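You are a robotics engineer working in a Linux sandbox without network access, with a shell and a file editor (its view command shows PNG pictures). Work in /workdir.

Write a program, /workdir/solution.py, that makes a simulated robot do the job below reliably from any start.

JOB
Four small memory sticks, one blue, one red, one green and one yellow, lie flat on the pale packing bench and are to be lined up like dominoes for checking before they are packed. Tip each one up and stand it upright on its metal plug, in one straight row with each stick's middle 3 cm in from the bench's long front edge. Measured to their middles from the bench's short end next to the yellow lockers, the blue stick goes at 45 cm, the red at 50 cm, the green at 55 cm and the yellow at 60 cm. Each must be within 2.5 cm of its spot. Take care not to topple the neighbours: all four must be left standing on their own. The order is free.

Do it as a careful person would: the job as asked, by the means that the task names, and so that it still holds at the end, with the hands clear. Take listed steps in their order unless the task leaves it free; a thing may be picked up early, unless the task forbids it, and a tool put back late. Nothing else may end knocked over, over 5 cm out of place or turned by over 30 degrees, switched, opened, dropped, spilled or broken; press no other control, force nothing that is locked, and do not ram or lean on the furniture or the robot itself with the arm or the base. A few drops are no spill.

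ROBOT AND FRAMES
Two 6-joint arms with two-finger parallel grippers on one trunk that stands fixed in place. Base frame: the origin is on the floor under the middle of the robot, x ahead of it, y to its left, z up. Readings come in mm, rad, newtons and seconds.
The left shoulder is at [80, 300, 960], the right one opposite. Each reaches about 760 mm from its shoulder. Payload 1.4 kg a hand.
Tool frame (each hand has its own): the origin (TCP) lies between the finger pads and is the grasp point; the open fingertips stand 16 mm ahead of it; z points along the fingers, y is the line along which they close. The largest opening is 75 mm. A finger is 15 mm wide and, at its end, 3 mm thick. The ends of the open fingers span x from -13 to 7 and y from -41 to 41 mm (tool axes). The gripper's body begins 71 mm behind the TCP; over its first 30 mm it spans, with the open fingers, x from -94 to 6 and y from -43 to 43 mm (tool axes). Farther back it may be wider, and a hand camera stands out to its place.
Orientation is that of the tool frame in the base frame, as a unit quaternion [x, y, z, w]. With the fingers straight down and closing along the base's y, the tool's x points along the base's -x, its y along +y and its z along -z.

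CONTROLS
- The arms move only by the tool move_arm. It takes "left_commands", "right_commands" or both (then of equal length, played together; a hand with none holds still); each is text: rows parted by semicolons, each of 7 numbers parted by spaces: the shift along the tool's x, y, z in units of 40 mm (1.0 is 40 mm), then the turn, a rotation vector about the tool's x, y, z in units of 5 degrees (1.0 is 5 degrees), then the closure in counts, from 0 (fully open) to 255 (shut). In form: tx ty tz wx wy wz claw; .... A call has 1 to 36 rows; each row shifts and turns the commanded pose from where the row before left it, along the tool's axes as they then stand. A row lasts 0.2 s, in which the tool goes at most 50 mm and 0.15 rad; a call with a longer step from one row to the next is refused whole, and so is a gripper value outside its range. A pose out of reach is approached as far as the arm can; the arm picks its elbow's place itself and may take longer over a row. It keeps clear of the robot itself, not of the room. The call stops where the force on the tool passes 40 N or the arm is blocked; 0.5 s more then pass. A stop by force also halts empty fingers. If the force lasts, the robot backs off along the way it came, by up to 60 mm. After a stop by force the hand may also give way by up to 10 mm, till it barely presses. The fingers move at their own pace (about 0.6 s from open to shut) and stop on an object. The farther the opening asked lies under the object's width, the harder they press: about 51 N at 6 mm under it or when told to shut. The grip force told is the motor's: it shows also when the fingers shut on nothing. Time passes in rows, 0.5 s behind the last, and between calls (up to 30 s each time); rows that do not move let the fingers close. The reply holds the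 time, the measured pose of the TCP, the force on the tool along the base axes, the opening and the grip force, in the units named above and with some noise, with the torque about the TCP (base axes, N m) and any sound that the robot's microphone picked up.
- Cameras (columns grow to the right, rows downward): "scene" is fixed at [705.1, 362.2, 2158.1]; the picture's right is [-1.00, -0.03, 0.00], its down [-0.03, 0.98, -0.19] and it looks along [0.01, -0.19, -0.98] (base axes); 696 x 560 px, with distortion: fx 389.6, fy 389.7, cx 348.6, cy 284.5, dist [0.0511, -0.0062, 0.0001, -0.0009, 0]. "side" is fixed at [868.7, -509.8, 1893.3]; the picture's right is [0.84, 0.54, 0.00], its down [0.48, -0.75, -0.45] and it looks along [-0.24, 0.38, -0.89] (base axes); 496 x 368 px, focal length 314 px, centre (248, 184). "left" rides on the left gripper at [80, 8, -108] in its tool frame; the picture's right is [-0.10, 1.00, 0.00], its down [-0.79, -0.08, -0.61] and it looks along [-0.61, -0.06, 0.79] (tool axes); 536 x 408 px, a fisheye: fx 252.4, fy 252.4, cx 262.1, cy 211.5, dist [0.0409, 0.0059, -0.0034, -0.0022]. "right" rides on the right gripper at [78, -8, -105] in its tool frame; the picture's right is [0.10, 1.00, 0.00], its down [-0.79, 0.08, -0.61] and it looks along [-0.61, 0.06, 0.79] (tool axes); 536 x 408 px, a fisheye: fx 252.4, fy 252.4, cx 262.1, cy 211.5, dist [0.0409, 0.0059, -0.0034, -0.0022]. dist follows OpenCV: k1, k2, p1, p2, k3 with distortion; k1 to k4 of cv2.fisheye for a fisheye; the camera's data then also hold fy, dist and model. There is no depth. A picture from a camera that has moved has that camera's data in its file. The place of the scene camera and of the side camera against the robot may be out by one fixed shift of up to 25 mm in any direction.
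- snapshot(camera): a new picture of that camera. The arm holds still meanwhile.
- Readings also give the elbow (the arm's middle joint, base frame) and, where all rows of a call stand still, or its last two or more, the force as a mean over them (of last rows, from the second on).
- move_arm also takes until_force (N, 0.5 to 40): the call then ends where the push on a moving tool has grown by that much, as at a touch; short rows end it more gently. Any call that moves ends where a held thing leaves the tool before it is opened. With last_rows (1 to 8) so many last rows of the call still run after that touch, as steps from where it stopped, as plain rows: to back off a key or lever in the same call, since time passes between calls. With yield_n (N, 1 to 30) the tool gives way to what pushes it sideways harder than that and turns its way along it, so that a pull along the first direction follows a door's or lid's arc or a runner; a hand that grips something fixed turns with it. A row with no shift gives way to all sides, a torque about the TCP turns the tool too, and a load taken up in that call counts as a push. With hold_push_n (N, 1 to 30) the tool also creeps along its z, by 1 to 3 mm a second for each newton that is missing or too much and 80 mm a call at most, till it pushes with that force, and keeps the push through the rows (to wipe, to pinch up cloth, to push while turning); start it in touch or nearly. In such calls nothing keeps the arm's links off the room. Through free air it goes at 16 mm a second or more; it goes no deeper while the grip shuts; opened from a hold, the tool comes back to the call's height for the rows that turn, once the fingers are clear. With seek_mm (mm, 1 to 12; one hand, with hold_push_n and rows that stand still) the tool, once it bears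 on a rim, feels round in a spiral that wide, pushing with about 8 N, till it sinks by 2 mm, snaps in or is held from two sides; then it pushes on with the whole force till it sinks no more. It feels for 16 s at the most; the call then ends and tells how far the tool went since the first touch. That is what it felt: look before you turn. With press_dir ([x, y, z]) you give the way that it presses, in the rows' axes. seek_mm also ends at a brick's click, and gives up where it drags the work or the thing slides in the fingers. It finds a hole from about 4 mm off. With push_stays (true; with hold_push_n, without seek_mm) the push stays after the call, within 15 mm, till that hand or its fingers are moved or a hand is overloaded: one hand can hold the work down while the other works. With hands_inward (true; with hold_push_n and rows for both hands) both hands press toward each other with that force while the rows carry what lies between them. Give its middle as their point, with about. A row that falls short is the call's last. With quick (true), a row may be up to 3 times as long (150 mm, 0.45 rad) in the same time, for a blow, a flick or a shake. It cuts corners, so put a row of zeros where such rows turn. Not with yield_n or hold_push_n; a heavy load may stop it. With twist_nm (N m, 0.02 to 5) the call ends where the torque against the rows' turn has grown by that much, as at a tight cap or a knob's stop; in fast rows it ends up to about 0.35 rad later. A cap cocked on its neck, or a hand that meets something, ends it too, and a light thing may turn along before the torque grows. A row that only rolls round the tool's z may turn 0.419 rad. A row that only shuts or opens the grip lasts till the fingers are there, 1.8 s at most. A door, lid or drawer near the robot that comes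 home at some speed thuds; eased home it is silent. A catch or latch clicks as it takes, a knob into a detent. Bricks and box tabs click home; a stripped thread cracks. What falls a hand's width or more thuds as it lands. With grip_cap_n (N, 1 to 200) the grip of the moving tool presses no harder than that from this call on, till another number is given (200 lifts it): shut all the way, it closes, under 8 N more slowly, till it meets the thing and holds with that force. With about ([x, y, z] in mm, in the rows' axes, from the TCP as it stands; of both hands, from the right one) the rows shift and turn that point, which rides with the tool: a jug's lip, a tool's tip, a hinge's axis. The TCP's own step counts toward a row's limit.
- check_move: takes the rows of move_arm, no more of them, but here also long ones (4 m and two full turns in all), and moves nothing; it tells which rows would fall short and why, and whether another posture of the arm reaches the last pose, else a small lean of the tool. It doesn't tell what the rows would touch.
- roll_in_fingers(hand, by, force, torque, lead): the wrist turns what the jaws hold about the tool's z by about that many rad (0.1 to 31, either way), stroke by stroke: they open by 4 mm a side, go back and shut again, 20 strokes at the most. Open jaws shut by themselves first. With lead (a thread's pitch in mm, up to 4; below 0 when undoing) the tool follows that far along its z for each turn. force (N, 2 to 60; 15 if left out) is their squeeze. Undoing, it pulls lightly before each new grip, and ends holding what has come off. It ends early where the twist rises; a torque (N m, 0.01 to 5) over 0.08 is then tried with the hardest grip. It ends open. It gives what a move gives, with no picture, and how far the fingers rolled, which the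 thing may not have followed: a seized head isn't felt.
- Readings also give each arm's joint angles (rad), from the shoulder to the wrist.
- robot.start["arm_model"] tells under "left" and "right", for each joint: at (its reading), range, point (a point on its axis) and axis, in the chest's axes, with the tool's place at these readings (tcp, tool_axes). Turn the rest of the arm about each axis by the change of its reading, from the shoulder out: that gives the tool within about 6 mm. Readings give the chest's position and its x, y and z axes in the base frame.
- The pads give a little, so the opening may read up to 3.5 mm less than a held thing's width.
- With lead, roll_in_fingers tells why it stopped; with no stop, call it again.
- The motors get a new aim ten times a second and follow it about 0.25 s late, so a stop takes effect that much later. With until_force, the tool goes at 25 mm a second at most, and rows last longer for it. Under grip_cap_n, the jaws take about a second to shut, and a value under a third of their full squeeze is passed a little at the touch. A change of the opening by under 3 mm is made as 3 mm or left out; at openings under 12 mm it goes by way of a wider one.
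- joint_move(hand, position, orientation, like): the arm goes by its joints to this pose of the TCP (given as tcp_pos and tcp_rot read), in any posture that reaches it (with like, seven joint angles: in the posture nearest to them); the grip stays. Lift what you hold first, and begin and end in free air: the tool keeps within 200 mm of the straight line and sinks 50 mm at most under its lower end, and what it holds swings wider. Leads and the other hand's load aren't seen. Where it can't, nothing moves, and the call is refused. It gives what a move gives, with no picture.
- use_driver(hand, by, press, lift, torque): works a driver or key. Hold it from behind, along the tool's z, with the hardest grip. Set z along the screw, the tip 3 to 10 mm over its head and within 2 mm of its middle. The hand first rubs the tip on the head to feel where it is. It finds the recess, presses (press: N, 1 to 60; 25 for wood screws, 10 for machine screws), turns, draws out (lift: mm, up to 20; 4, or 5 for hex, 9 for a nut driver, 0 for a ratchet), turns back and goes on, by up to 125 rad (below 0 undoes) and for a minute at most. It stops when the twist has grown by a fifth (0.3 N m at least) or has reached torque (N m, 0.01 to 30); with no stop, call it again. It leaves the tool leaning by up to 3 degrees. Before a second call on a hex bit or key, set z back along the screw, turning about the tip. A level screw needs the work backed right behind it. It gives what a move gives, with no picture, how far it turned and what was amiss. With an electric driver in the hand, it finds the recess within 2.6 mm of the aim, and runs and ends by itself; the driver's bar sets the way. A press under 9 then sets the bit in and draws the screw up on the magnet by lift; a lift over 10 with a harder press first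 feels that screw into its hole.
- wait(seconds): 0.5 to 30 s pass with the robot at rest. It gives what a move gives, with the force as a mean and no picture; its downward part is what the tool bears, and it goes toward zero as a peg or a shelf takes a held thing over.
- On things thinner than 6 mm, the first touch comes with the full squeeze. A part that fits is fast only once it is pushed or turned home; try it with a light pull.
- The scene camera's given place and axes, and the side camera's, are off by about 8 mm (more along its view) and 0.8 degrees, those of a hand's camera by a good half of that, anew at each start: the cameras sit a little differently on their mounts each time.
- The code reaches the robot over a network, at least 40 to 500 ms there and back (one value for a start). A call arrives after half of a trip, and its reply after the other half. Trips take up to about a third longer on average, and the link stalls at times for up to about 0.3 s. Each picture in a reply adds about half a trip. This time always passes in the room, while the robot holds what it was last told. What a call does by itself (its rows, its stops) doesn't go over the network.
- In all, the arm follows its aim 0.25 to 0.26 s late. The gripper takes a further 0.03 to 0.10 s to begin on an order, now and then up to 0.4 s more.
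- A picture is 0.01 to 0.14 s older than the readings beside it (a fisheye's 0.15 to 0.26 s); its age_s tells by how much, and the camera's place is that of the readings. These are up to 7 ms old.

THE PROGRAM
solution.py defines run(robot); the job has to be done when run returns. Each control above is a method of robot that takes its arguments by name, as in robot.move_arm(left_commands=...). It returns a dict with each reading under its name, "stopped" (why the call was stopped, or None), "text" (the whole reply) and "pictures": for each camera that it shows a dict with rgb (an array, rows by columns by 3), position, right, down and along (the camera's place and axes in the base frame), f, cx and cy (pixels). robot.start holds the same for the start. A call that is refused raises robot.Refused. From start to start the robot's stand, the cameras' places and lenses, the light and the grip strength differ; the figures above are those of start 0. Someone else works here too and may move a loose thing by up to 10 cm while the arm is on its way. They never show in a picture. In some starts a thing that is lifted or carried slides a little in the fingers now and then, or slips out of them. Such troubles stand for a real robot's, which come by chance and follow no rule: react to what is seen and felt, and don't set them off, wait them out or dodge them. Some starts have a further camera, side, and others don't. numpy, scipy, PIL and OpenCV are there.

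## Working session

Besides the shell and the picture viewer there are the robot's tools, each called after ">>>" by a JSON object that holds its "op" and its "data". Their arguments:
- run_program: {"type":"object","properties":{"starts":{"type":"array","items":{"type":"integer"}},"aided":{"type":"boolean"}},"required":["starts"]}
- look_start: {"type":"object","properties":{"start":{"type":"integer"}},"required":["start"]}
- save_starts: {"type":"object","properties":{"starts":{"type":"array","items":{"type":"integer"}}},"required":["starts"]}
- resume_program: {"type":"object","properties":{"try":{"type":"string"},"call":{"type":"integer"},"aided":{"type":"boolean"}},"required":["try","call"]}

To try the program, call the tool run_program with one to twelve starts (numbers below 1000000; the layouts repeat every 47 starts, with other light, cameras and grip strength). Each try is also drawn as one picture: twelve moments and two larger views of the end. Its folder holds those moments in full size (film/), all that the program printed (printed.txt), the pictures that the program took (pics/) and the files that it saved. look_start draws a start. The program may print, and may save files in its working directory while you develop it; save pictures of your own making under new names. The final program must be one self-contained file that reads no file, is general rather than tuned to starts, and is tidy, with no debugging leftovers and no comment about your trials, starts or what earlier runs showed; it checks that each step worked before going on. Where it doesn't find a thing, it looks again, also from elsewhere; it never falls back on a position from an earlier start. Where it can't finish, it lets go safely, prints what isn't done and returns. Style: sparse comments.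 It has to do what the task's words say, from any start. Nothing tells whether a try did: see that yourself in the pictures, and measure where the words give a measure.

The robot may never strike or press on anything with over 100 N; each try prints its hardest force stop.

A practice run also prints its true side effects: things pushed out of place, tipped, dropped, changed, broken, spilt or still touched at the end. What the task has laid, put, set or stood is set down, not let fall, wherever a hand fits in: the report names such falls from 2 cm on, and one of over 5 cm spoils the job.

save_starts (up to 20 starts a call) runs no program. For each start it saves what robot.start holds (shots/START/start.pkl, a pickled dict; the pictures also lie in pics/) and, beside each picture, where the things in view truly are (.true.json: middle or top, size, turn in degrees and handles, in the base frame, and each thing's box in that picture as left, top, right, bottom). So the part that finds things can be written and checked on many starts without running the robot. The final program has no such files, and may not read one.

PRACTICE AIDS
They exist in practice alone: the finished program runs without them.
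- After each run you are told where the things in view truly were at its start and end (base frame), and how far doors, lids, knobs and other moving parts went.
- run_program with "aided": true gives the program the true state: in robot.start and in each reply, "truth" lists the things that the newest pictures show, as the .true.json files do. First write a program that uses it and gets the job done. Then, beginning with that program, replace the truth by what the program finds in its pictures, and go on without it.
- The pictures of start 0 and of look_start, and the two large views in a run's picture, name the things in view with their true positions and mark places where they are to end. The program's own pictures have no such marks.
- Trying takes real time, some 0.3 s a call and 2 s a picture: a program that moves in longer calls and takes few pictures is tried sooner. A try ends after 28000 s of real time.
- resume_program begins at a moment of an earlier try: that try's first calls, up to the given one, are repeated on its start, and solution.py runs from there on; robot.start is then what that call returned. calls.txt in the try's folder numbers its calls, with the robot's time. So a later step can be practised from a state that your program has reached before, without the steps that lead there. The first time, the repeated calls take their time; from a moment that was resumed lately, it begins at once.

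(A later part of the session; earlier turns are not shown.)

View /workdir/m1.png

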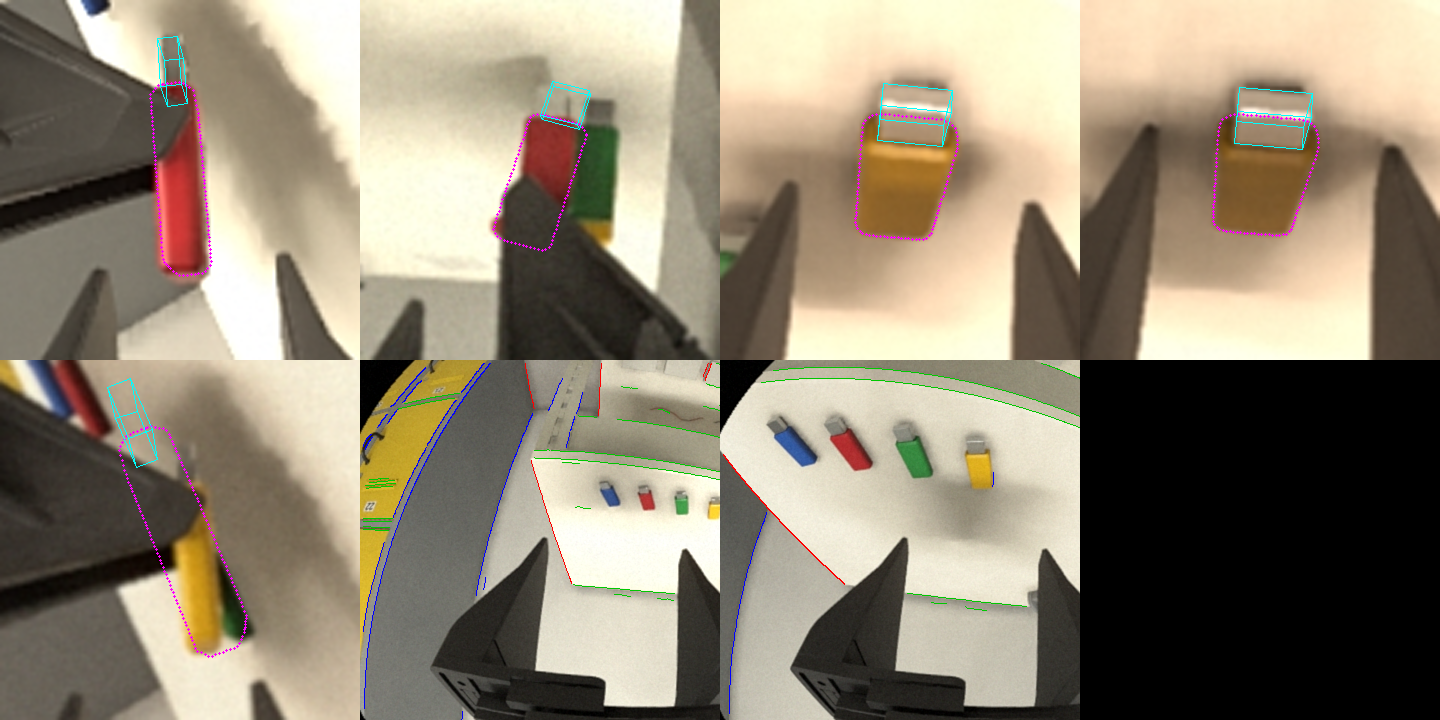

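```bash
cd /workdir/dev; wc -l *.py; cat kin.py vis.py
```

```text
   157 arm.py
    40 dbg.py
    98 est.py
   470 job.py
    75 kin.py
    40 lib.py
    10 mont.py
    18 r1.py
    27 r2.py
    21 r3.py
    12 r4.py
    40 r5.py
    14 r6.py
    10 show.py
    14 t1.py
    39 t10.py
    22 t11.py
    13 t12.py
    20 t13.py
    35 t14.py
    15 t15.py
    18 t16.py
    20 t17.py
     9 t18.py
    15 t2.py
    16 t3.py
    14 t4.py
    36 t5.py
    20 t6.py
    31 t7.py
    29 t8.py
    20 t9.py
   393 vis.py
    18 x1.py
    37 x2.py
    31 x3.py
    42 x_base.py
  1939 total
import itertools
from types import SimpleNamespace

import cv2
import numpy as np
from scipy import ndimage
from scipy.spatial.distance import cdist
from scipy.spatial.transform import Rotation as Rot

JOINTS = [0, 1, 3, 4, 5, 6]
WIDEST = 75.0


def unit(v):
    return v / np.linalg.norm(v)


def rot(v):
    return cv2.Rodrigues(np.asarray(v, float))[0]


def rotvec(R):
    return Rot.from_matrix(R).as_rotvec()


def tool_axes(heading, pitch):
    """The tool pointing this way, so many degrees below level, with its camera underneath."""
    a, p = np.radians([heading, pitch])
    z = np.array([np.cos(p) * np.cos(a), np.cos(p) * np.sin(a), -np.sin(p)])
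    y = np.array([-np.sin(a), np.cos(a), 0.0])
    return np.column_stack([np.cross(y, z), y, z])


class Chain:
    """An arm's kinematics, as its readings tell them."""

    def __init__(self, start, hand):
        model, chest = start["arm_model"][hand], np.array(start["chest position"])
        self.at = np.array(model["at"])[JOINTS]
        self.low, self.high = (np.array(model["range"])[JOINTS] + [0.02, -0.02]).T
        self.low[2] = 0.25  # the elbow stays bent
        self.points = np.array(model["point"])[JOINTS] + chest
        self.axes = [unit(axis) for axis in np.array(model["axis"], float)[JOINTS]]
        self.tcp = np.array(model["tcp"]) + chest
        self.R = Rot.from_matrix(np.array(model["tool_axes"]).T).as_matrix()

    def state(self, q):
        R, t, points, axes = np.eye(3), np.zeros(3), [], []
        for axis, point, angle in zip(self.axes, self.points, q - self.at):
            points.append(R @ point + t)
            axes.append(R @ axis)
            R = R @ rot(axis * angle)
            t = points[-1] - R @ point
        return SimpleNamespace(q=q, p=R @ self.tcp + t, R=R @ self.R, joint_points=np.array(points), joint_axes=np.array(axes))

    def solve(self, p, R, q):
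        """The joints nearest to this pose, starting from q, and how far they miss it."""
        best = q, np.inf
        for _ in range(40):
            state = self.state(q)
            error = np.r_[p - state.p, 200 * rotvec(R @ state.R.T)]
            best = min(best, (q, np.linalg.norm(error)), key=lambda result: result[1])
            if best[1] < 0.05:
                break
            slopes = np.vstack([np.cross(state.joint_axes, state.p - state.joint_points).T, 200 * state.joint_axes.T])
            for _ in range(2):
                step = np.linalg.solve(slopes.T @ slopes + 30 * np.eye(6), slopes.T @ error)
                slopes[:, (q <= self.low) & (step < 0) | (q >= self.high) & (step > 0)] = 0
            if np.abs(step).max() < 1e-5:
                break
            q = np.clip(q + step * min(1, 0.4 / np.abs(step).max()), self.low, self.high)
        return best

    def room(self, q):
        return np.minimum(q - self.low, self.high - q).min()

class View:
    """One picture with its lens; axes holds right, down and along as columns."""

    def __init__(self, pic):
        self.rgb = np.asarray(pic["rgb"])
        self.pos = np.array(pic["position"], float)
        self.axes = Rot.from_matrix(np.column_stack([pic["right"], pic["down"], pic["along"]])).as_matrix()
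        self.focal = np.array([pic["f"], pic.get("fy", pic["f"])], float)
        self.centre = np.array([pic["cx"], pic["cy"]], float)
        self.fisheye = pic.get("model") == "fisheye"
        self.dist = np.zeros(5)
        given = pic.get("dist")
        if given is not None:
            self.dist[:len(given)] = given

    @property
    def pose(self):
        return self.pos, self.axes

    def _bend(self, t):
        k = self.dist
        return t * (1 + t**2 * (k[0] + t**2 * (k[1] + t**2 * (k[2] + t**2 * k[3]))))

    def _warp(self, xy):
        k1, k2, p1, p2, k3 = self.dist
        x, y = xy[..., 0], xy[..., 1]
        r = x * x + y * y
        g = 1 + r * (k1 + r * (k2 + r * k3))
        return np.stack([x * g + 2 * p1 * x * y + p2 * (r + 2 * x * x),
                         y * g + p1 * (r + 2 * y * y) + 2 * p2 * x * y], -1)

    def pixel(self, local):
        local = np.asarray(local, float)
        if self.fisheye:
            r = np.hypot(local[..., 0], local[..., 1]) + 1e-9
            xy = local[..., :2] * (self._bend(np.minimum(np.arctan2(r, local[..., 2]), 1.6)) / r)[..., None]
        else:
            xy = self._warp(local[..., :2] / np.maximum(local[..., 2:], 1e-6))
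        return xy * self.focal + self.centre

    def ray(self, px):
        seen = (np.asarray(px, float) - self.centre) / self.focal
        if self.fisheye:
            r = np.hypot(seen[..., 0], seen[..., 1]) + 1e-9
            t = r.copy()
            for _ in range(8):
                t = t + r - self._bend(t)
            return np.concatenate([seen * (np.sin(t) / r)[..., None], np.cos(t)[..., None]], -1)
        xy = seen.copy()
        for _ in range(8):
            xy = xy + seen - self._warp(xy)
        v = np.concatenate([xy, np.ones_like(xy[..., :1])], -1)
        return v / np.linalg.norm(v, axis=-1, keepdims=True)

    def project(self, points):
        return self.pixel((np.asarray(points, float) - self.pos) @ self.axes)


def sample(img, px):
    px = np.asarray(px)
    return ndimage.map_coordinates(img, [px[..., 1], px[..., 0]], order=1, mode="nearest")


def edge_points(view, skip=None):
    grey = cv2.GaussianBlur(np.sqrt(view.rgb.astype(np.float32).mean(2) * 255), (0, 0), 1.1)
    gx, gy = cv2.Scharr(grey, cv2.CV_32F, 1, 0) / 32, cv2.Scharr(grey, cv2.CV_32F, 0, 1) / 32
    mag = np.hypot(gx, gy)
    low = max(1.0, 2.5 * np.median(mag))
    thin = cv2.Canny((gx * 64).astype(np.int16), (gy * 64).astype(np.int16), 64 * low, 100 * low, L2gradient=True) > 0
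    thin[:3] = thin[-3:] = thin[:, :3] = thin[:, -3:] = False
    if skip is not None:
        thin &= ~skip
    rows, cols = np.nonzero(thin)
    px = np.column_stack([cols, rows]).astype(float)
    across = np.column_stack([gx[thin], gy[thin]]) / mag[thin][:, None]
    a, b, c = sample(mag, px - across), mag[thin], sample(mag, px + across)
    px += across * np.clip(0.5 * (a - c) / np.minimum(a - 2 * b + c, -1e-6), -0.7, 0.7)[:, None]
    return rows, cols, px, across


def straight_edges(view, skip=None, shortest=14):
    """Straight edges that may run along an axis of the room, as bundles of rays."""
    rows, cols, px, across = edge_points(view, skip)
    rays = view.ray(px)
    normal = np.cross(rays, view.ray(px + across[:, ::-1] * [1, -1]))
    normal /= np.linalg.norm(normal, axis=1, keepdims=True)
    f, found = view.focal[0], []
    for k, axis in enumerate(view.axes):
        side = np.cross(rays, axis)
        agree = (normal * side).sum(1) / np.linalg.norm(side, axis=1)
        for sign in (1, -1):
            use = np.nonzero(sign * agree > np.cos(0.35))[0]
            mask = np.zeros(view.rgb.shape[:2], np.uint8)
            mask[rows[use], cols[use]] = 1
            label = cv2.connectedComponents(mask, connectivity=8)[1][rows[use], cols[use]]
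            todo = [use[label == i] for i in np.nonzero(np.bincount(label) >= shortest)[0]]
            while todo:
                part = todo.pop()
                if len(part) < shortest:
                    continue
                n, t, m = np.linalg.eigh(rays[part].T @ rays[part])[1].T
                along, off = rays[part] @ t, rays[part] @ n * f
                if off.std() < 0.3:
                    found.append(dict(axis=k, n=n, t=t, m=m, rays=rays[part], px=px[part], count=len(part),
                                      spread=along.std(), noise=max(off.std(), 0.12) / f))
                else:
                    order = part[np.argsort(along)]
                    todo += [order[:len(order) // 2], order[len(order) // 2:]]
    return found


def room_axes(view, edges, prior=0.06):
    """Camera axes that best line the edges up with the room, and the covariance of that turn."""
    kind = np.array([e["axis"] for e in edges])
    n, t, m = (np.array([e[k] for e in edges]) for k in "ntm")
    count, spread, noise = (np.array([e[k] for e in edges]) for k in ("count", "spread", "noise"))
    d = view.axes[kind]
    sigma = np.sqrt(6 * noise**2 / count * ((d * m).sum(1)**2 + ((d * t).sum(1) / spread)**2) + 0.0015**2)
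    slope = np.cross(n @ view.axes.T, np.eye(3)[kind])
    miss = (n * d).sum(1)
    weight = np.sqrt(count)
    picks = np.random.default_rng(0).choice(len(edges), (3000, 3), p=count / count.sum())
    lhs, rhs = slope[picks], -miss[picks]
    turns = np.linalg.solve(lhs.transpose(0, 2, 1) @ lhs + 1e-4 * np.eye(3), lhs.transpose(0, 2, 1) @ rhs[..., None])[..., 0]
    off = (miss + turns @ slope.T) / np.hypot(sigma, 0.003)
    score = np.exp(-off**2 / 2) @ weight - 2 * ((turns / prior)**2).sum(1)
    turn = turns[score.argmax()]
    for _ in range(12):
        axes = rot(turn) @ view.axes
        miss = (n * axes[kind]).sum(1)
        slope = np.cross(n @ axes.T, np.eye(3)[kind])
        w = 1 / (1 + (miss / sigma / 2.5)**2)**2 / sigma**2
        info = slope.T @ (slope * w[:, None]) + np.eye(3) / prior**2
        turn = rotvec(rot(-np.linalg.solve(info, slope.T @ (w * miss) + turn / prior**2)) @ rot(turn))
    for e, m_, s_ in zip(edges, miss, sigma):
        e["fits"] = abs(m_) < 3 * s_
    return rot(turn) @ view.axes, np.linalg.inv(info)


def dark_parts(view, grow=4):
    """Where the hands and other large, dark and colourless things are."""
    if not hasattr(view, "dark"):
        rgb = cv2.GaussianBlur(view.rgb, (0, 0), 1).astype(np.float32)
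        value = rgb.max(2)
        dark = (value < 0.33 * np.percentile(value, 90)) & (value - rgb.min(2) < 8 + 0.35 * value)
        _, label, stats, _ = cv2.connectedComponentsWithStats(cv2.morphologyEx(dark.astype(np.uint8), cv2.MORPH_OPEN, np.ones((3, 3), np.uint8)))
        view.dark = ((label > 0) & (stats[label, 4] > 700)).astype(np.uint8)
    return cv2.dilate(view.dark, np.ones((2 * grow + 1,) * 2, np.uint8)) > 0


def find_tip(grey, guess):
    """Pixel of the end of the dark finger that points up the picture near guess."""
    x, y = np.round(guess).astype(int)
    left, top = x - 34, y - 34
    patch = cv2.GaussianBlur(grey[top:y + 50, left:x + 35], (0, 0), 0.8)
    rows, cols = np.mgrid[-8:15, -12:13]
    inside = (rows > 2) & (np.abs(cols) < 1 + 0.2 * rows)
    outside = (rows < -1) & (np.hypot(rows, cols) < 8) | (rows >= -1) & (rows < 6) & (np.abs(cols) > 6 + 0.8 * rows)
    level = np.log(patch + 10)
    score = (ndimage.minimum_filter(level, footprint=np.pad(outside, ((6, 0), (0, 0))))
             - ndimage.maximum_filter(level, footprint=np.pad(inside, ((6, 0), (0, 0)))))[:68]
    r, c = np.unravel_index(score.argmax(), score.shape)
    if score[r, c] < 0.12:
        return None
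    r, c = r + top, c + left
    zoom = 8
    fine = cv2.resize(cv2.GaussianBlur(grey, (0, 0), 0.6)[r - 8:r + 12, c - 10:c + 11], None, fx=zoom, fy=zoom, interpolation=cv2.INTER_CUBIC)
    label = ndimage.label(fine < (np.median(grey[r + 5:r + 11, c - 1:c + 2]) + np.median(grey[r - 7:r - 3, c - 4:c + 5])) / 2)[0]
    rows, cols = np.nonzero(label == label[16 * zoom, 10 * zoom])
    end = rows < rows.min() + 3 * zoom
    return np.array([c - 10 + (cols[end].mean() + 0.5) / zoom - 0.5, r - 8 + rows.min() / zoom - 0.5])


# A stick's axes are: towards the plug, across its width, through its thickness. Its origin is the middle of its body.
BODY = np.array([40.2, 18.0, 9.3])
PLUG = np.array([11.8, 12.0, 4.5])
CORNERS = np.array([[x, y, z] for x in (-0.5, 0.5) for y in (-0.5, 0.5) for z in (-0.5, 0.5)])
PLUG_CORNERS = CORNERS * PLUG + [(BODY[0] + PLUG[0]) / 2, 0, 0]
def body_shape(size, radius, chamfer):
    return np.vstack([np.sign(CORNERS) * (size / 2 - [back, radius, radius] + (radius - shrink) * np.array([0, np.cos(a), np.sin(a)]))
                      for back, shrink in ((0, chamfer), (chamfer, 0)) for a in np.linspace(0, np.pi / 2, 4)])
SHAPE = body_shape(BODY, 3.2, 1.7)
HUES = {"blue": (222, 22), "red": (357, 20), "green": (135, 35), "yellow": (44, 16)}
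PALEST = {"blue": 0.3, "red": 0.36, "green": 0.27, "yellow": 0.55}
EDGE_BIAS = 0.25
LACKS = {"blue": (0.7, 0.3, 0), "red": (0, 0.5, 0.5), "green": (0.5, 0, 0.5), "yellow": (0, 0, 1)}
TINTS = {"blue": (-0.7, -0.3, 1), "red": (1, -0.5, -0.5), "green": (-0.7, 1, -0.3), "yellow": (0.6, 0.4, -1)}


def balanced(view):
    """The picture with its colour cast taken out and the bench's brightness near 1."""
    if not hasattr(view, "even"):
        rgb = cv2.GaussianBlur(view.rgb.astype(np.float32), (0, 0), 0.6)
        flat = rgb[::3, ::3].reshape(-1, 3)
        high = flat.max(1)
        pale = flat[(high > 90) & (high < 245) & (flat.min(1) > 0.62 * high)]
        cast = np.median(pale / pale.mean(1, keepdims=True), 0) if len(pale) > 50 else 1.0
        view.even = (rgb / cast / np.percentile(flat.mean(1), 92)).astype(np.float32)
    return view.even


def blobs(view, colour, least=12):
    """Pixels of each patch of this colour."""
    hue, sat, value = cv2.split(cv2.cvtColor(balanced(view), cv2.COLOR_RGB2HSV))
    middle, span = HUES[colour]
    strength = np.minimum(sat / PALEST[colour], value * sat / (0.13 if colour == "yellow" else 0.06))
    strength[np.abs((hue - middle + 180) % 360 - 180) > span] = 0
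    count, label, stats, _ = cv2.connectedComponentsWithStats((strength > 0.7).astype(np.uint8))
    vivid = np.bincount(label[strength > 1], minlength=count)
    return [np.argwhere(label == i)[:, ::-1].astype(float) for i in range(1, count) if stats[i, 4] >= least and vivid[i] > 0.2 * stats[i, 4]]


def hull_of(view, points):
    return cv2.convexHull(view.project(points).astype(np.float32))


def outline(view, centre, axes):
    """Points round the coloured body as the camera sees it, in the stick's axes: place, outward way, way along the rim."""
    eye = (view.pos - centre) @ axes
    rays = SHAPE - eye
    plane = np.linalg.svd(eye[None])[2][1:]
    ring = SHAPE[cv2.convexHull((rays @ plane.T / (rays @ eye)[:, None] * (eye @ eye)).astype(np.float32), returnPoints=False).ravel()]
    sides = np.roll(ring, -1, 0) - ring
    ends = np.cumsum(np.linalg.norm(sides @ plane.T, axis=1))
    at = np.arange(0, ends[-1], 1.3 * np.linalg.norm(eye) / view.focal[0])
    k = np.searchsorted(ends, at, side="right")
    points = ring[k] + sides[k] * (1 - (ends[k] - at) / np.diff(ends, prepend=0)[k])[:, None]
    ways = sides[k] / np.linalg.norm(sides[k], axis=1, keepdims=True)
    outs = np.cross(ways, points - eye)
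    outs /= np.linalg.norm(outs, axis=1, keepdims=True) * np.sign((outs * points).sum(1))[:, None]
    return points, outs, ways


def trace(view, colour, centre, axes, reach):
    """Rays to where the colour really ends near the expected outline, leaving out what fingers or plug hide."""
    points, outs, ways = outline(view, centre, axes)
    px = view.project(centre + points @ axes.T)
    across = view.project(centre + (points + outs) @ axes.T) - px
    across /= np.linalg.norm(across, axis=1, keepdims=True)
    hidden = np.zeros(len(px), bool)
    if (view.pos - centre) @ axes[:, 0] > BODY[0] / 2:
        plug = hull_of(view, centre + PLUG_CORNERS @ axes.T)
        hidden = np.array([cv2.pointPolygonTest(plug, tuple(p), True) > -1 for p in px]) & (outs[:, 0] > 0.3)
        hidden &= abs(unit(view.pos - centre) @ axes[:, 0]) > 0.3
    steps = np.arange(-reach - 3, reach + 3.1, 0.5)
    spots = px[:, None] + across[:, None] * steps[:, None]
    rgb = np.stack([sample(balanced(view)[..., k], spots) for k in range(3)], -1)
    tint = ndimage.gaussian_filter1d(rgb @ TINTS[colour] / (rgb.max(2) + 0.05), 1.0, axis=1, mode="nearest")
    rise = ndimage.gaussian_filter1d(rgb @ LACKS[colour], 1.2, axis=1, order=1, mode="nearest")
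    inside = tint + 0.3 * ((rgb.max(2) < 0.25) & (outs[:, :1] < -0.8))
    fade = np.zeros_like(tint)
    fade[:, 6:-6] = inside[:, :-12] - tint[:, 10:-2]
    best = (np.maximum(rise, 0) * np.maximum(fade, 0) * np.exp(-(steps / reach)**2 / 2))[:, 6:-6].argmax(1) + 6
    each = np.arange(len(px))
    for _ in range(2):
        best = np.clip(best + np.argmax([rise[each, best + k] for k in (-1, 0, 1)], 0) - 1, 6, len(steps) - 7)
    a, b, c = (rise[each, best + k] for k in (-1, 0, 1))
    px = px + across * (steps[best] + 0.25 * np.clip((a - c) / np.minimum(a - 2 * b + c, -1e-9), -1, 1))[:, None]
    hidden |= (rgb[each, best + 6].max(1) < 0.3) | (sample(view.dark, spots[each, best + 6]) > 0)
    good = ~hidden & (b >= np.maximum(a, c)) & (b > 0.008) & (fade[each, best] > 0.12) & (tint[each, best + 6] < 0.25)
    return points[good], outs[good], ways[good], view.ray(px[good]) @ view.axes.T, int((~hidden).sum())


def fit_stick(view, colour, centre, axes, shift, turn, expect=None):
    """Fit the body's outline. shift and turn say how far, in the stick's axes, it may be from the expected pose."""
    centre0, axes0 = expect or (centre, axes)
    scale = np.r_[shift, turn, 0.08]
    x = np.r_[(centre - centre0) @ axes0, rotvec(axes0.T @ axes), 0]
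    dark_parts(view)
    for reach in (8, 6, 4, 3, 2):
        centre, axes = centre0 + axes0 @ x[:3], axes0 @ rot(x[3:6])
        if not 30 < (centre - view.pos) @ view.axes[:, 2] < 700:
            return None
        points, outs, ways, rays, open_count = trace(view, colour, centre, axes, reach)
        if len(points) < 10:
            return None
        gain = view.focal[0] / np.linalg.norm(centre - view.pos)

        def misses(x):
            a = axes0 @ rot(x[3:6])
            k = np.cross(ways @ a.T, rays)
            k /= np.linalg.norm(k, axis=1, keepdims=True) * np.sign((k * (outs @ a.T)).sum(1))[:, None]
            return ((view.pos - centre0 - axes0 @ x[:3] - points @ a.T) * k).sum(1) * gain + EDGE_BIAS + x[6]

        for _ in range(4):
            miss = misses(x)
            slope = np.column_stack([(misses(x + h) - miss) / 1e-4 for h in np.eye(7) * 1e-4])
            w = 1 / (1 + (miss / (0.3 * reach))**2) / 0.5**2
            info = slope.T @ (slope * w[:, None]) + np.diag(scale**-2)
            x = x - np.linalg.solve(info, slope.T @ (w * miss) + x / scale**2)
    count = int((np.abs(misses(x)) < 1).sum())
    return dict(centre=centre0 + axes0 @ x[:3], axes=axes0 @ rot(x[3:6]), cov=np.linalg.inv(info), count=count, share=count / open_count)


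def flat_axes(yaw):
    return rot([0, 0, yaw])


def plug_signs(view, colour, centre, axes):
    """Evidence, for or against, of a plug at this end: crisp edges along its outline, and a notch in the colour."""
    rgb = balanced(view)
    rim, plug, body = np.zeros((3,) + rgb.shape[:2], np.uint8)
    shape = hull_of(view, centre + PLUG_CORNERS @ axes.T).round().astype(np.int32)
    cv2.polylines(rim, [shape], True, 1)
    cv2.fillConvexPoly(plug, shape, 1)
    cv2.fillConvexPoly(body, hull_of(view, centre + SHAPE @ axes.T).round().astype(np.int32), 1)
    around = ((cv2.dilate(body, np.ones((5, 5), np.uint8)) == 0) & ~dark_parts(view, grow=3)).astype(np.float32)
    fine, coarse = (cv2.GaussianBlur(np.log(rgb.mean(2) + 0.1) * around, (0, 0), blur) / (cv2.GaussianBlur(around, (0, 0), blur) + 1e-6) for blur in (0.8, 3))
    inner = cv2.erode(around, np.ones((3, 3), np.uint8))
    crisp = cv2.dilate(np.hypot(*np.gradient(fine - coarse)) * inner, np.ones((3, 3), np.uint8))
    signs = (np.minimum(crisp[rim * inner > 0], 0.04) - 0.015).sum()
    if (view.pos - centre) @ axes[:, 0] > BODY[0] / 2:
        tint = rgb @ TINTS[colour] / (rgb.max(2) + 0.05)
        signs += 0.02 * np.clip(1 - 2 * tint[plug * body > 0] / np.median(tint[body > 0]), -1, 1).sum()
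    return signs


FINGERTIP = np.array([5.8, 0, 16])
FINGERTIP_OUT = 2.0
CHAMFER = 2.8
CAMERA = np.array([80.0, 0, -108])
UP = np.array([0.0, 0.0, 1.0])
COMPASS = np.array([[np.cos(a), np.sin(a)] for a in np.arange(24) * np.pi / 12])


def match_blob(view, blob, choices):
    """Of these orientations, the one and the place at which the body best covers the blob, and how badly."""
    extent = (blob @ COMPASS.T).max(0) + 0.3
    way = view.axes @ view.ray(blob.mean(0))
    results = []
    for axes in choices:
        centre = view.pos + way * view.focal[0] * 20 / np.sqrt(len(blob))
        for _ in range(2):
            middle = view.project(centre)
            model = ((view.project(centre + SHAPE @ axes.T) - middle) @ COMPASS.T).max(0)
            terms = np.column_stack([COMPASS, model])
            x = np.linalg.lstsq(terms, extent, rcond=None)[0]
            centre = view.pos + view.axes @ view.ray(x[:2]) * np.linalg.norm(centre - view.pos) / max(x[2], 0.2)
        results.append((np.std(terms @ x - extent) / np.sqrt(len(blob)), centre, axes))
    return min(results, key=lambda r: r[0])


def lying_sticks(view, colour, height=None, known=None):
    """Sticks of this colour that lie flat, on a top of this height if it is known."""
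    found = []
    for blob in blobs(view, colour, 60):
        if len(blob) > 6000 or blob.min() < 3 or (blob.max(0) > np.array(view.rgb.shape[1::-1]) - 4).any():
            continue
        badness, centre, axes = match_blob(view, blob, [flat_axes(a) for a in np.arange(18) * np.pi / 18])
        if badness > 0.08 or centre[2] > view.pos[2] - 20:
            continue
        if height is not None and abs(centre[2] - height - BODY[2] / 2) > 6 + 0.2 * (view.pos[2] - height):
            continue
        fits = [fit_stick(view, colour, centre, axes @ flat_axes(turn), shift=(40, 40, 40), turn=(0.003, 0.003, 0.3)) for turn in (0, np.pi)]
        fits = [dict(fit, badness=badness, plug=plug_signs(view, colour, fit["centre"], fit["axes"])) for fit in fits if fit and fit["share"] > 0.6]
        for fit in fits:
            if known and np.linalg.norm(fit["centre"] - known[0]) < 12 and fit["axes"][:, 0] @ known[1][:, 0] > 0.95:
                fit["plug"] += 0.4
        if fits and max(fit["plug"] for fit in fits) > 0.25:
            found.append(max(fits, key=lambda fit: fit["plug"]))
            found[-1]["all"] = [round(float(fit["plug"]), 2) for fit in fits]  #D
    if known and not found and abs(known[1][2, 0]) < 0.5 and np.linalg.norm(known[0] - view.pos) < 200:
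        fit = fit_stick(view, colour, *known, shift=(4, 4, 2), turn=(0.003, 0.003, 0.05))
        if fit and fit["share"] > 0.7 and fit["count"] > 30:
            found.append(dict(fit, badness=0))
    return found


def find_near(view, colour, centre, axes, reach=25, turns=(0,)):
    """Shift and turn the expected body across the line of sight until it best covers its colour."""
    worth = np.where(dark_parts(view, grow=1), 0, -1).astype(np.float32)
    for blob in blobs(view, colour):
        worth[blob[:, 1].astype(int), blob[:, 0].astype(int)] = 1
    distance = np.linalg.norm(centre - view.pos)
    sight, middle = (centre - view.pos) / distance, view.project(centre)
    half, span = int(30 * view.focal[0] / distance), int(reach * view.focal[0] / distance)
    x, y = np.round(middle).astype(int)
    if not (0 <= x < worth.shape[1] and 0 <= y < worth.shape[0]):
        return None
    edge = half + span
    patch = np.pad(worth, edge)[y:y + 2 * edge + 1, x:x + 2 * edge + 1]
    best = (0.2, None)
    for turn in turns:
        turned = rot(sight * turn) @ axes
        shape = np.zeros((2 * half + 1,) * 2, np.float32)
        cv2.fillConvexPoly(shape, (hull_of(view, centre + SHAPE @ turned.T) - [x - half, y - half]).round().astype(np.int32), 1)
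        rows, cols = np.ogrid[-span:span + 1, -span:span + 1]
        score = cv2.matchTemplate(patch, shape, cv2.TM_CCORR) / shape.sum() - 0.1 * np.hypot(rows, cols) / span - 0.05 * abs(turn)
        r, c = np.unravel_index(score.argmax(), score.shape)
        if score[r, c] > best[0]:
            best = (score[r, c], (view.pos + view.axes @ view.ray(middle + [c - span, r - span]) * distance, turned))
    return best[1]
```

```bash
cd /workdir/dev; cat est.py arm.py
```

```text
class Calibration:
    """Turns an arm's readings into poses in the bench's frame: x in from the front edge, y along from the lockers' end,
    z up from the top. Unknowns: six joint offsets, the camera's shift and turn on its mount, and the arm's place."""

    def __init__(self):
        self.spread = np.array([0.035] * 6 + [5.0] * 3 + [0.008] * 3 + [3000.0] * 3)
        self.prior, self.x = np.zeros((2, 15))
        self.facts = []

    def start_from(self, other):
        self.prior[12:] = self.x[12:] = other.x[12:]
        self.spread[12:] = 25

    def add(self, view, kind, slopes, misses, sigma):
        """Take in a measurement. Those of one kind from like postures share their faults, and count as one."""
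        self.facts.append((kind, view.state.q, np.column_stack([slopes, misses + slopes @ self.x]) / np.reshape(sigma, (-1, 1))))
        kinds, postures, blocks = zip(*self.facts)
        alike = (np.array(kinds) == np.array(kinds)[:, None]) * np.exp(-cdist(postures, postures, "sqeuclidean") / 0.08)
        share = np.repeat(1 / alike.sum(1), [len(block) for block in blocks])
        slopes, values = np.vstack(blocks)[:, :-1], np.vstack(blocks)[:, -1]
        for soft in (1000, 20, 8, 4, 2, 2, 2):
            weighted = slopes.T * share / (1 + ((values - slopes @ self.x) / soft)**2)
            self.x = np.linalg.solve(weighted @ slopes + np.diag(self.spread**-2), weighted @ values + self.prior / self.spread**2)
        self.place(view)

    @staticmethod
    def slopes_at(state):
        """How the hand's camera shifts and turns with each unknown."""
        shift, turn = np.zeros((2, 3, 15))
        shift[:, :6] = np.cross(state.joint_axes, state.p + state.R @ CAMERA - state.joint_points).T
        turn[:, :6] = state.joint_axes.T
        shift[:, 6:9] = turn[:, 9:12] = state.R
        shift[:, 12:] = np.eye(3)
        return shift, turn

    def tool(self, state):
        return (state.p + self.x[:6] @ np.cross(state.joint_axes, state.p - state.joint_points) + self.x[12:],
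                rot(self.x[:6] @ state.joint_axes) @ state.R)

    def place(self, view):
        view.pos, view.axes = ride(self.tool(view.state), (view.mount[0] + self.x[6:9], rot(self.x[9:12]) @ view.mount[1]))

    def use_room(self, view):
        self.place(view)
        view.edges = straight_edges(view, dark_parts(view))
        if len(view.edges) >= 6:
            axes, cov = room_axes(view, view.edges)
            variance, ways = np.linalg.eigh(cov)
            self.add(view, "room", ways.T @ self.slopes_at(view.state)[1], ways.T @ rotvec(axes @ view.axes.T), np.sqrt(variance + 0.003**2))

    def use_fingertips(self, view):
        grey = view.rgb.astype(np.float32).mean(2)
        tips = FINGERTIP + np.outer([-1, 1], [0, view.state.width / 2 + FINGERTIP_OUT, 0])

        def pixels(mount):
            return view.pixel((tips - view.mount[0] - mount[:3]) @ rot(mount[3:]) @ view.mount[1]).ravel()

        seen = [find_tip(grey, guess) for guess in pixels(self.x[6:12]).reshape(2, 2)]
        if any(s is None for s in seen):
            return False
        for sigma in (3.0, 0.4):
            mount, slopes = self.x[6:12], np.zeros((4, 15))
            slopes[:, 6:12] = np.column_stack([(pixels(mount + h) - pixels(mount)) / 1e-4 for h in np.eye(6) * 1e-4])
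            self.add(view, f"tips {sigma}", slopes, np.ravel(seen) - pixels(mount), sigma)
        return True

    def use_point(self, view, kind, local, ways, distances, sigma):
        """A point seen at local, in the camera's axes, truly lies this far from the bench's corner along each way."""
        (shift, turn), offset, ways = self.slopes_at(view.state), view.axes @ local, np.atleast_2d(ways)
        self.add(view, kind, ways @ (shift + np.cross(turn.T, offset).T), distances - ways @ (view.pos + offset), sigma)

    def use_rim(self, view, across, low, high, least=40):
        """Find the bench top's front (across=0) or end (across=1): the innermost long edge between low and high."""
        found = []
        for edge in view.edges:
            way = view.axes @ edge["rays"].mean(0)
            if edge["axis"] == 1 - across and edge.get("fits") and way[2] < -0.1:
                point = view.pos - way * view.pos[2] / way[2]
                if low < point[across] < high and np.linalg.norm(point - view.pos) < 600:
                    found.append((np.arctan2(way[across], -way[2]), edge["count"]))
        if not found:
            return False
        angles, counts = np.array(found).T
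        apart = np.abs(angles - angles[:, None])
        lengths = (apart < 0.006) @ counts
        if lengths.max() < least:
            return False
        inner = np.where(lengths >= least, angles, -np.inf).argmax()
        distance = view.pos[2] / np.cos(angles[inner])
        same = apart[np.where(apart[inner] * distance < 1.5 * CHAMFER, lengths, 0).argmax()] < 0.006
        angle = np.average(angles[same], weights=counts[same])
        normal = np.cos(angle) * np.eye(3)[across] + np.sin(angle) * UP
        sight = np.sin(angle) * np.eye(3)[across] - np.cos(angle) * UP
        self.use_point(view, f"rim {across}", distance * sight @ view.axes, normal,
                       CHAMFER * (normal[1] if across else -normal[2]), 0.7 + 0.003 * distance)
        return True


class Trouble(Exception):
    """A step went wrong, but may be tried again."""


class Lost(Exception):
    """A stick cannot be found or reached."""


def between(a, b, step=28.0, turn=0.1):
    """Poses from a to b, starting and ending gently."""
    shift, spin = b[0] - a[0], rotvec(b[1] @ a[1].T)
    count = max(3, int(np.ceil(np.pi / 2 * max(np.linalg.norm(shift) / step, np.linalg.norm(spin) / turn))))
    return [(a[0] + s * shift, rot(s * spin) @ a[1]) for s in (1 - np.cos(np.pi * np.arange(1, count + 1) / count)) / 2]


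def angle_between(a, b):
    return np.linalg.norm(rotvec(a @ b.T))


def ride(pose, local):
    return pose[0] + pose[1] @ local[0], pose[1] @ local[1]


def within(pose, thing):
    return pose[1].T @ (thing[0] - pose[0]), pose[1].T @ thing[1]


def holder(thing, local):
    R = thing[1] @ local[1].T
    return thing[0] - R @ local[0], R


def backed(pose, by):
    return pose[0] - by * pose[1][:, 2], pose[1]


def raised(pose, by):
    return pose[0] + by * UP, pose[1]


DRAG = np.array([3, 12, 6, 5, 5, 4]) * 1e-3


class Arm:
    """One arm, driven by true poses of its tool."""

    def __init__(self, robot, name):
        self.robot, self.name, self.calibration = robot, name, Calibration()
        self.chain = Chain(robot.start, name)
        self.read(robot.start)
        self.aim = self.state.p, self.state.R
        self.drag = np.array([-DRAG, DRAG])
        self.opening, self.mount = WIDEST, None
        self.colour = self.held = None

    def read(self, reply):
        p, R = np.array(reply[self.name + "_tcp_pos"], float), Rot.from_quat(reply[self.name + "_tcp_rot"]).as_matrix()
        self.state = self.chain.state(self.chain.solve(p, R, np.array(reply[self.name + "_joint angles"])[JOINTS])[0])
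        self.state.p, self.state.R, self.state.width = p, R, reply[self.name + "_gripper_width"]
        self.state.name = self.name  #D
        self.state.force = np.array(reply[self.name + "_force"])  #D

    @property
    def pose(self):
        return self.calibration.tool(self.state)

    @property
    def span(self):
        return max(self.state.width, self.opening)

    def reading_for(self, pose):
        """The reading that goes with this true pose, and the room left to the joints' limits (below 0: out of reach)."""
        q, reading = self.chain.at, (pose[0] - self.calibration.x[12:], pose[1])
        for _ in range(3):
            q, miss = self.chain.solve(*reading, q)
            if miss > 60:
                break
            state = self.chain.state(q)
            p, R = self.calibration.tool(state)
            reading = pose[0] + state.p - p, state.R @ R.T @ pose[1]
        return reading, self.chain.room(q) if miss < 1 else -miss / 100

    def reaches(self, *poses, room=0.08):
        return all(self.reading_for(pose)[1] >= room for pose in poses)

    def nearest(self, pose):
        """This pose, drawn in towards the shoulder as far as its reach asks."""
        inward = unit((self.chain.points[0] + self.calibration.x[12:] - pose[0]) * [1, 1, 0])
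        return next(filter(self.reaches, ((pose[0] + by * inward, pose[1]) for by in range(0, 200, 15))), pose)

    def send(self, aims):
        rows = []
        for p, R in aims:
            parts = int(1 + max(np.linalg.norm(p - self.aim[0]) / 45, angle_between(R, self.aim[1]) / 0.14))
            shift, spin = (p - self.aim[0]) / parts, rotvec(self.aim[1].T @ R) / parts
            for _ in range(parts):
                rows.append(np.r_[self.aim[1].T @ shift / 40, np.degrees(spin) / 5])
                self.aim = self.aim[0] + shift, self.aim[1] @ rot(spin)
        claw = round(255 * (1 - self.opening / WIDEST))
        for first in range(0, len(rows), 36):
            text = ";".join(" ".join(f"{v:.5f}" for v in row) + f" {claw}" for row in rows[first:first + 36])
            reply = self.robot.move_arm(**{self.name + "_commands": text})
            self.read(reply)
            if reply["stopped"] or "out of reach" in reply["text"]:
                self.aim = self.state.p, self.state.R
                raise Trouble(f"the {self.name} arm was held up ({reply['stopped'] or 'out of reach'})")

    def follow(self, readings, step):
        """Pass through these readings, with each joint's aim as far ahead as friction holds it back."""
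        start = q = self.state.q
        lead, aims = self.drag.mean(0), []
        for a, b in zip([(self.state.p, self.state.R)] + readings, readings):
            for reading in between(a, b, step):
                last, (q, miss) = q, self.chain.solve(*reading, q)
                if miss > 10:
                    raise Trouble(f"the {self.name} arm cannot reach there")
                lead = np.clip(lead + (q - last) * DRAG / 0.003, *self.drag)
                aims.append(self.chain.state(q + lead))
        self.send([(aim.p, aim.R) for aim in aims])
        if np.abs(q - start).max() > 0.15:
            self.drag += 0.15 * np.clip(q - self.state.q, -0.008, 0.008) * (self.drag == lead)
            self.drag = np.clip(self.drag, [-2 * DRAG, 0.2 * DRAG], [-0.2 * DRAG, 2 * DRAG])

    def go(self, *poses, close=None, step=28.0):
        """Pass through these true poses; with close, try a few times more to meet the last within so many mm."""
        readings = [self.reading_for(pose)[0] for pose in poses]
        goal = readings[-1]
        self.follow(readings, step)
        _ = -1  #D
        for _ in range(3 if close else 0):
            if np.linalg.norm(goal[0] - self.state.p) < close and angle_between(goal[1], self.state.R) < close / 150:
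                break
            self.follow([goal], step)
        note(f"   {self.name} go", self.pose[0], "miss", self.state.p - goal[0], np.degrees(rotvec(self.state.R @ goal[1].T)), "tries", _)  #D

    def grip(self, opening):
        self.opening = opening
        self.send([self.aim] * 2)
        return self.state.width

    def snapshot(self):
        """A picture taken while the arm stands still."""
        usual = self.mount
        for attempt in range(5):
            if attempt or self.mount is None:
                self.read(self.robot.wait(seconds=1.5 if self.mount is None else 0.5))
            view = View(self.robot.snapshot(camera=self.name)["pictures"][self.name])
            mount = within((self.state.p, self.state.R), (view.pos, view.axes))
            if usual is None or np.linalg.norm(mount[0] - usual[0]) < 0.7:
                break
            note("   moving", mount[0] - usual[0])  #D
            usual = mount if attempt else usual
        self.mount = mount
        view.state, view.mount = self.state, mount
        return view
```

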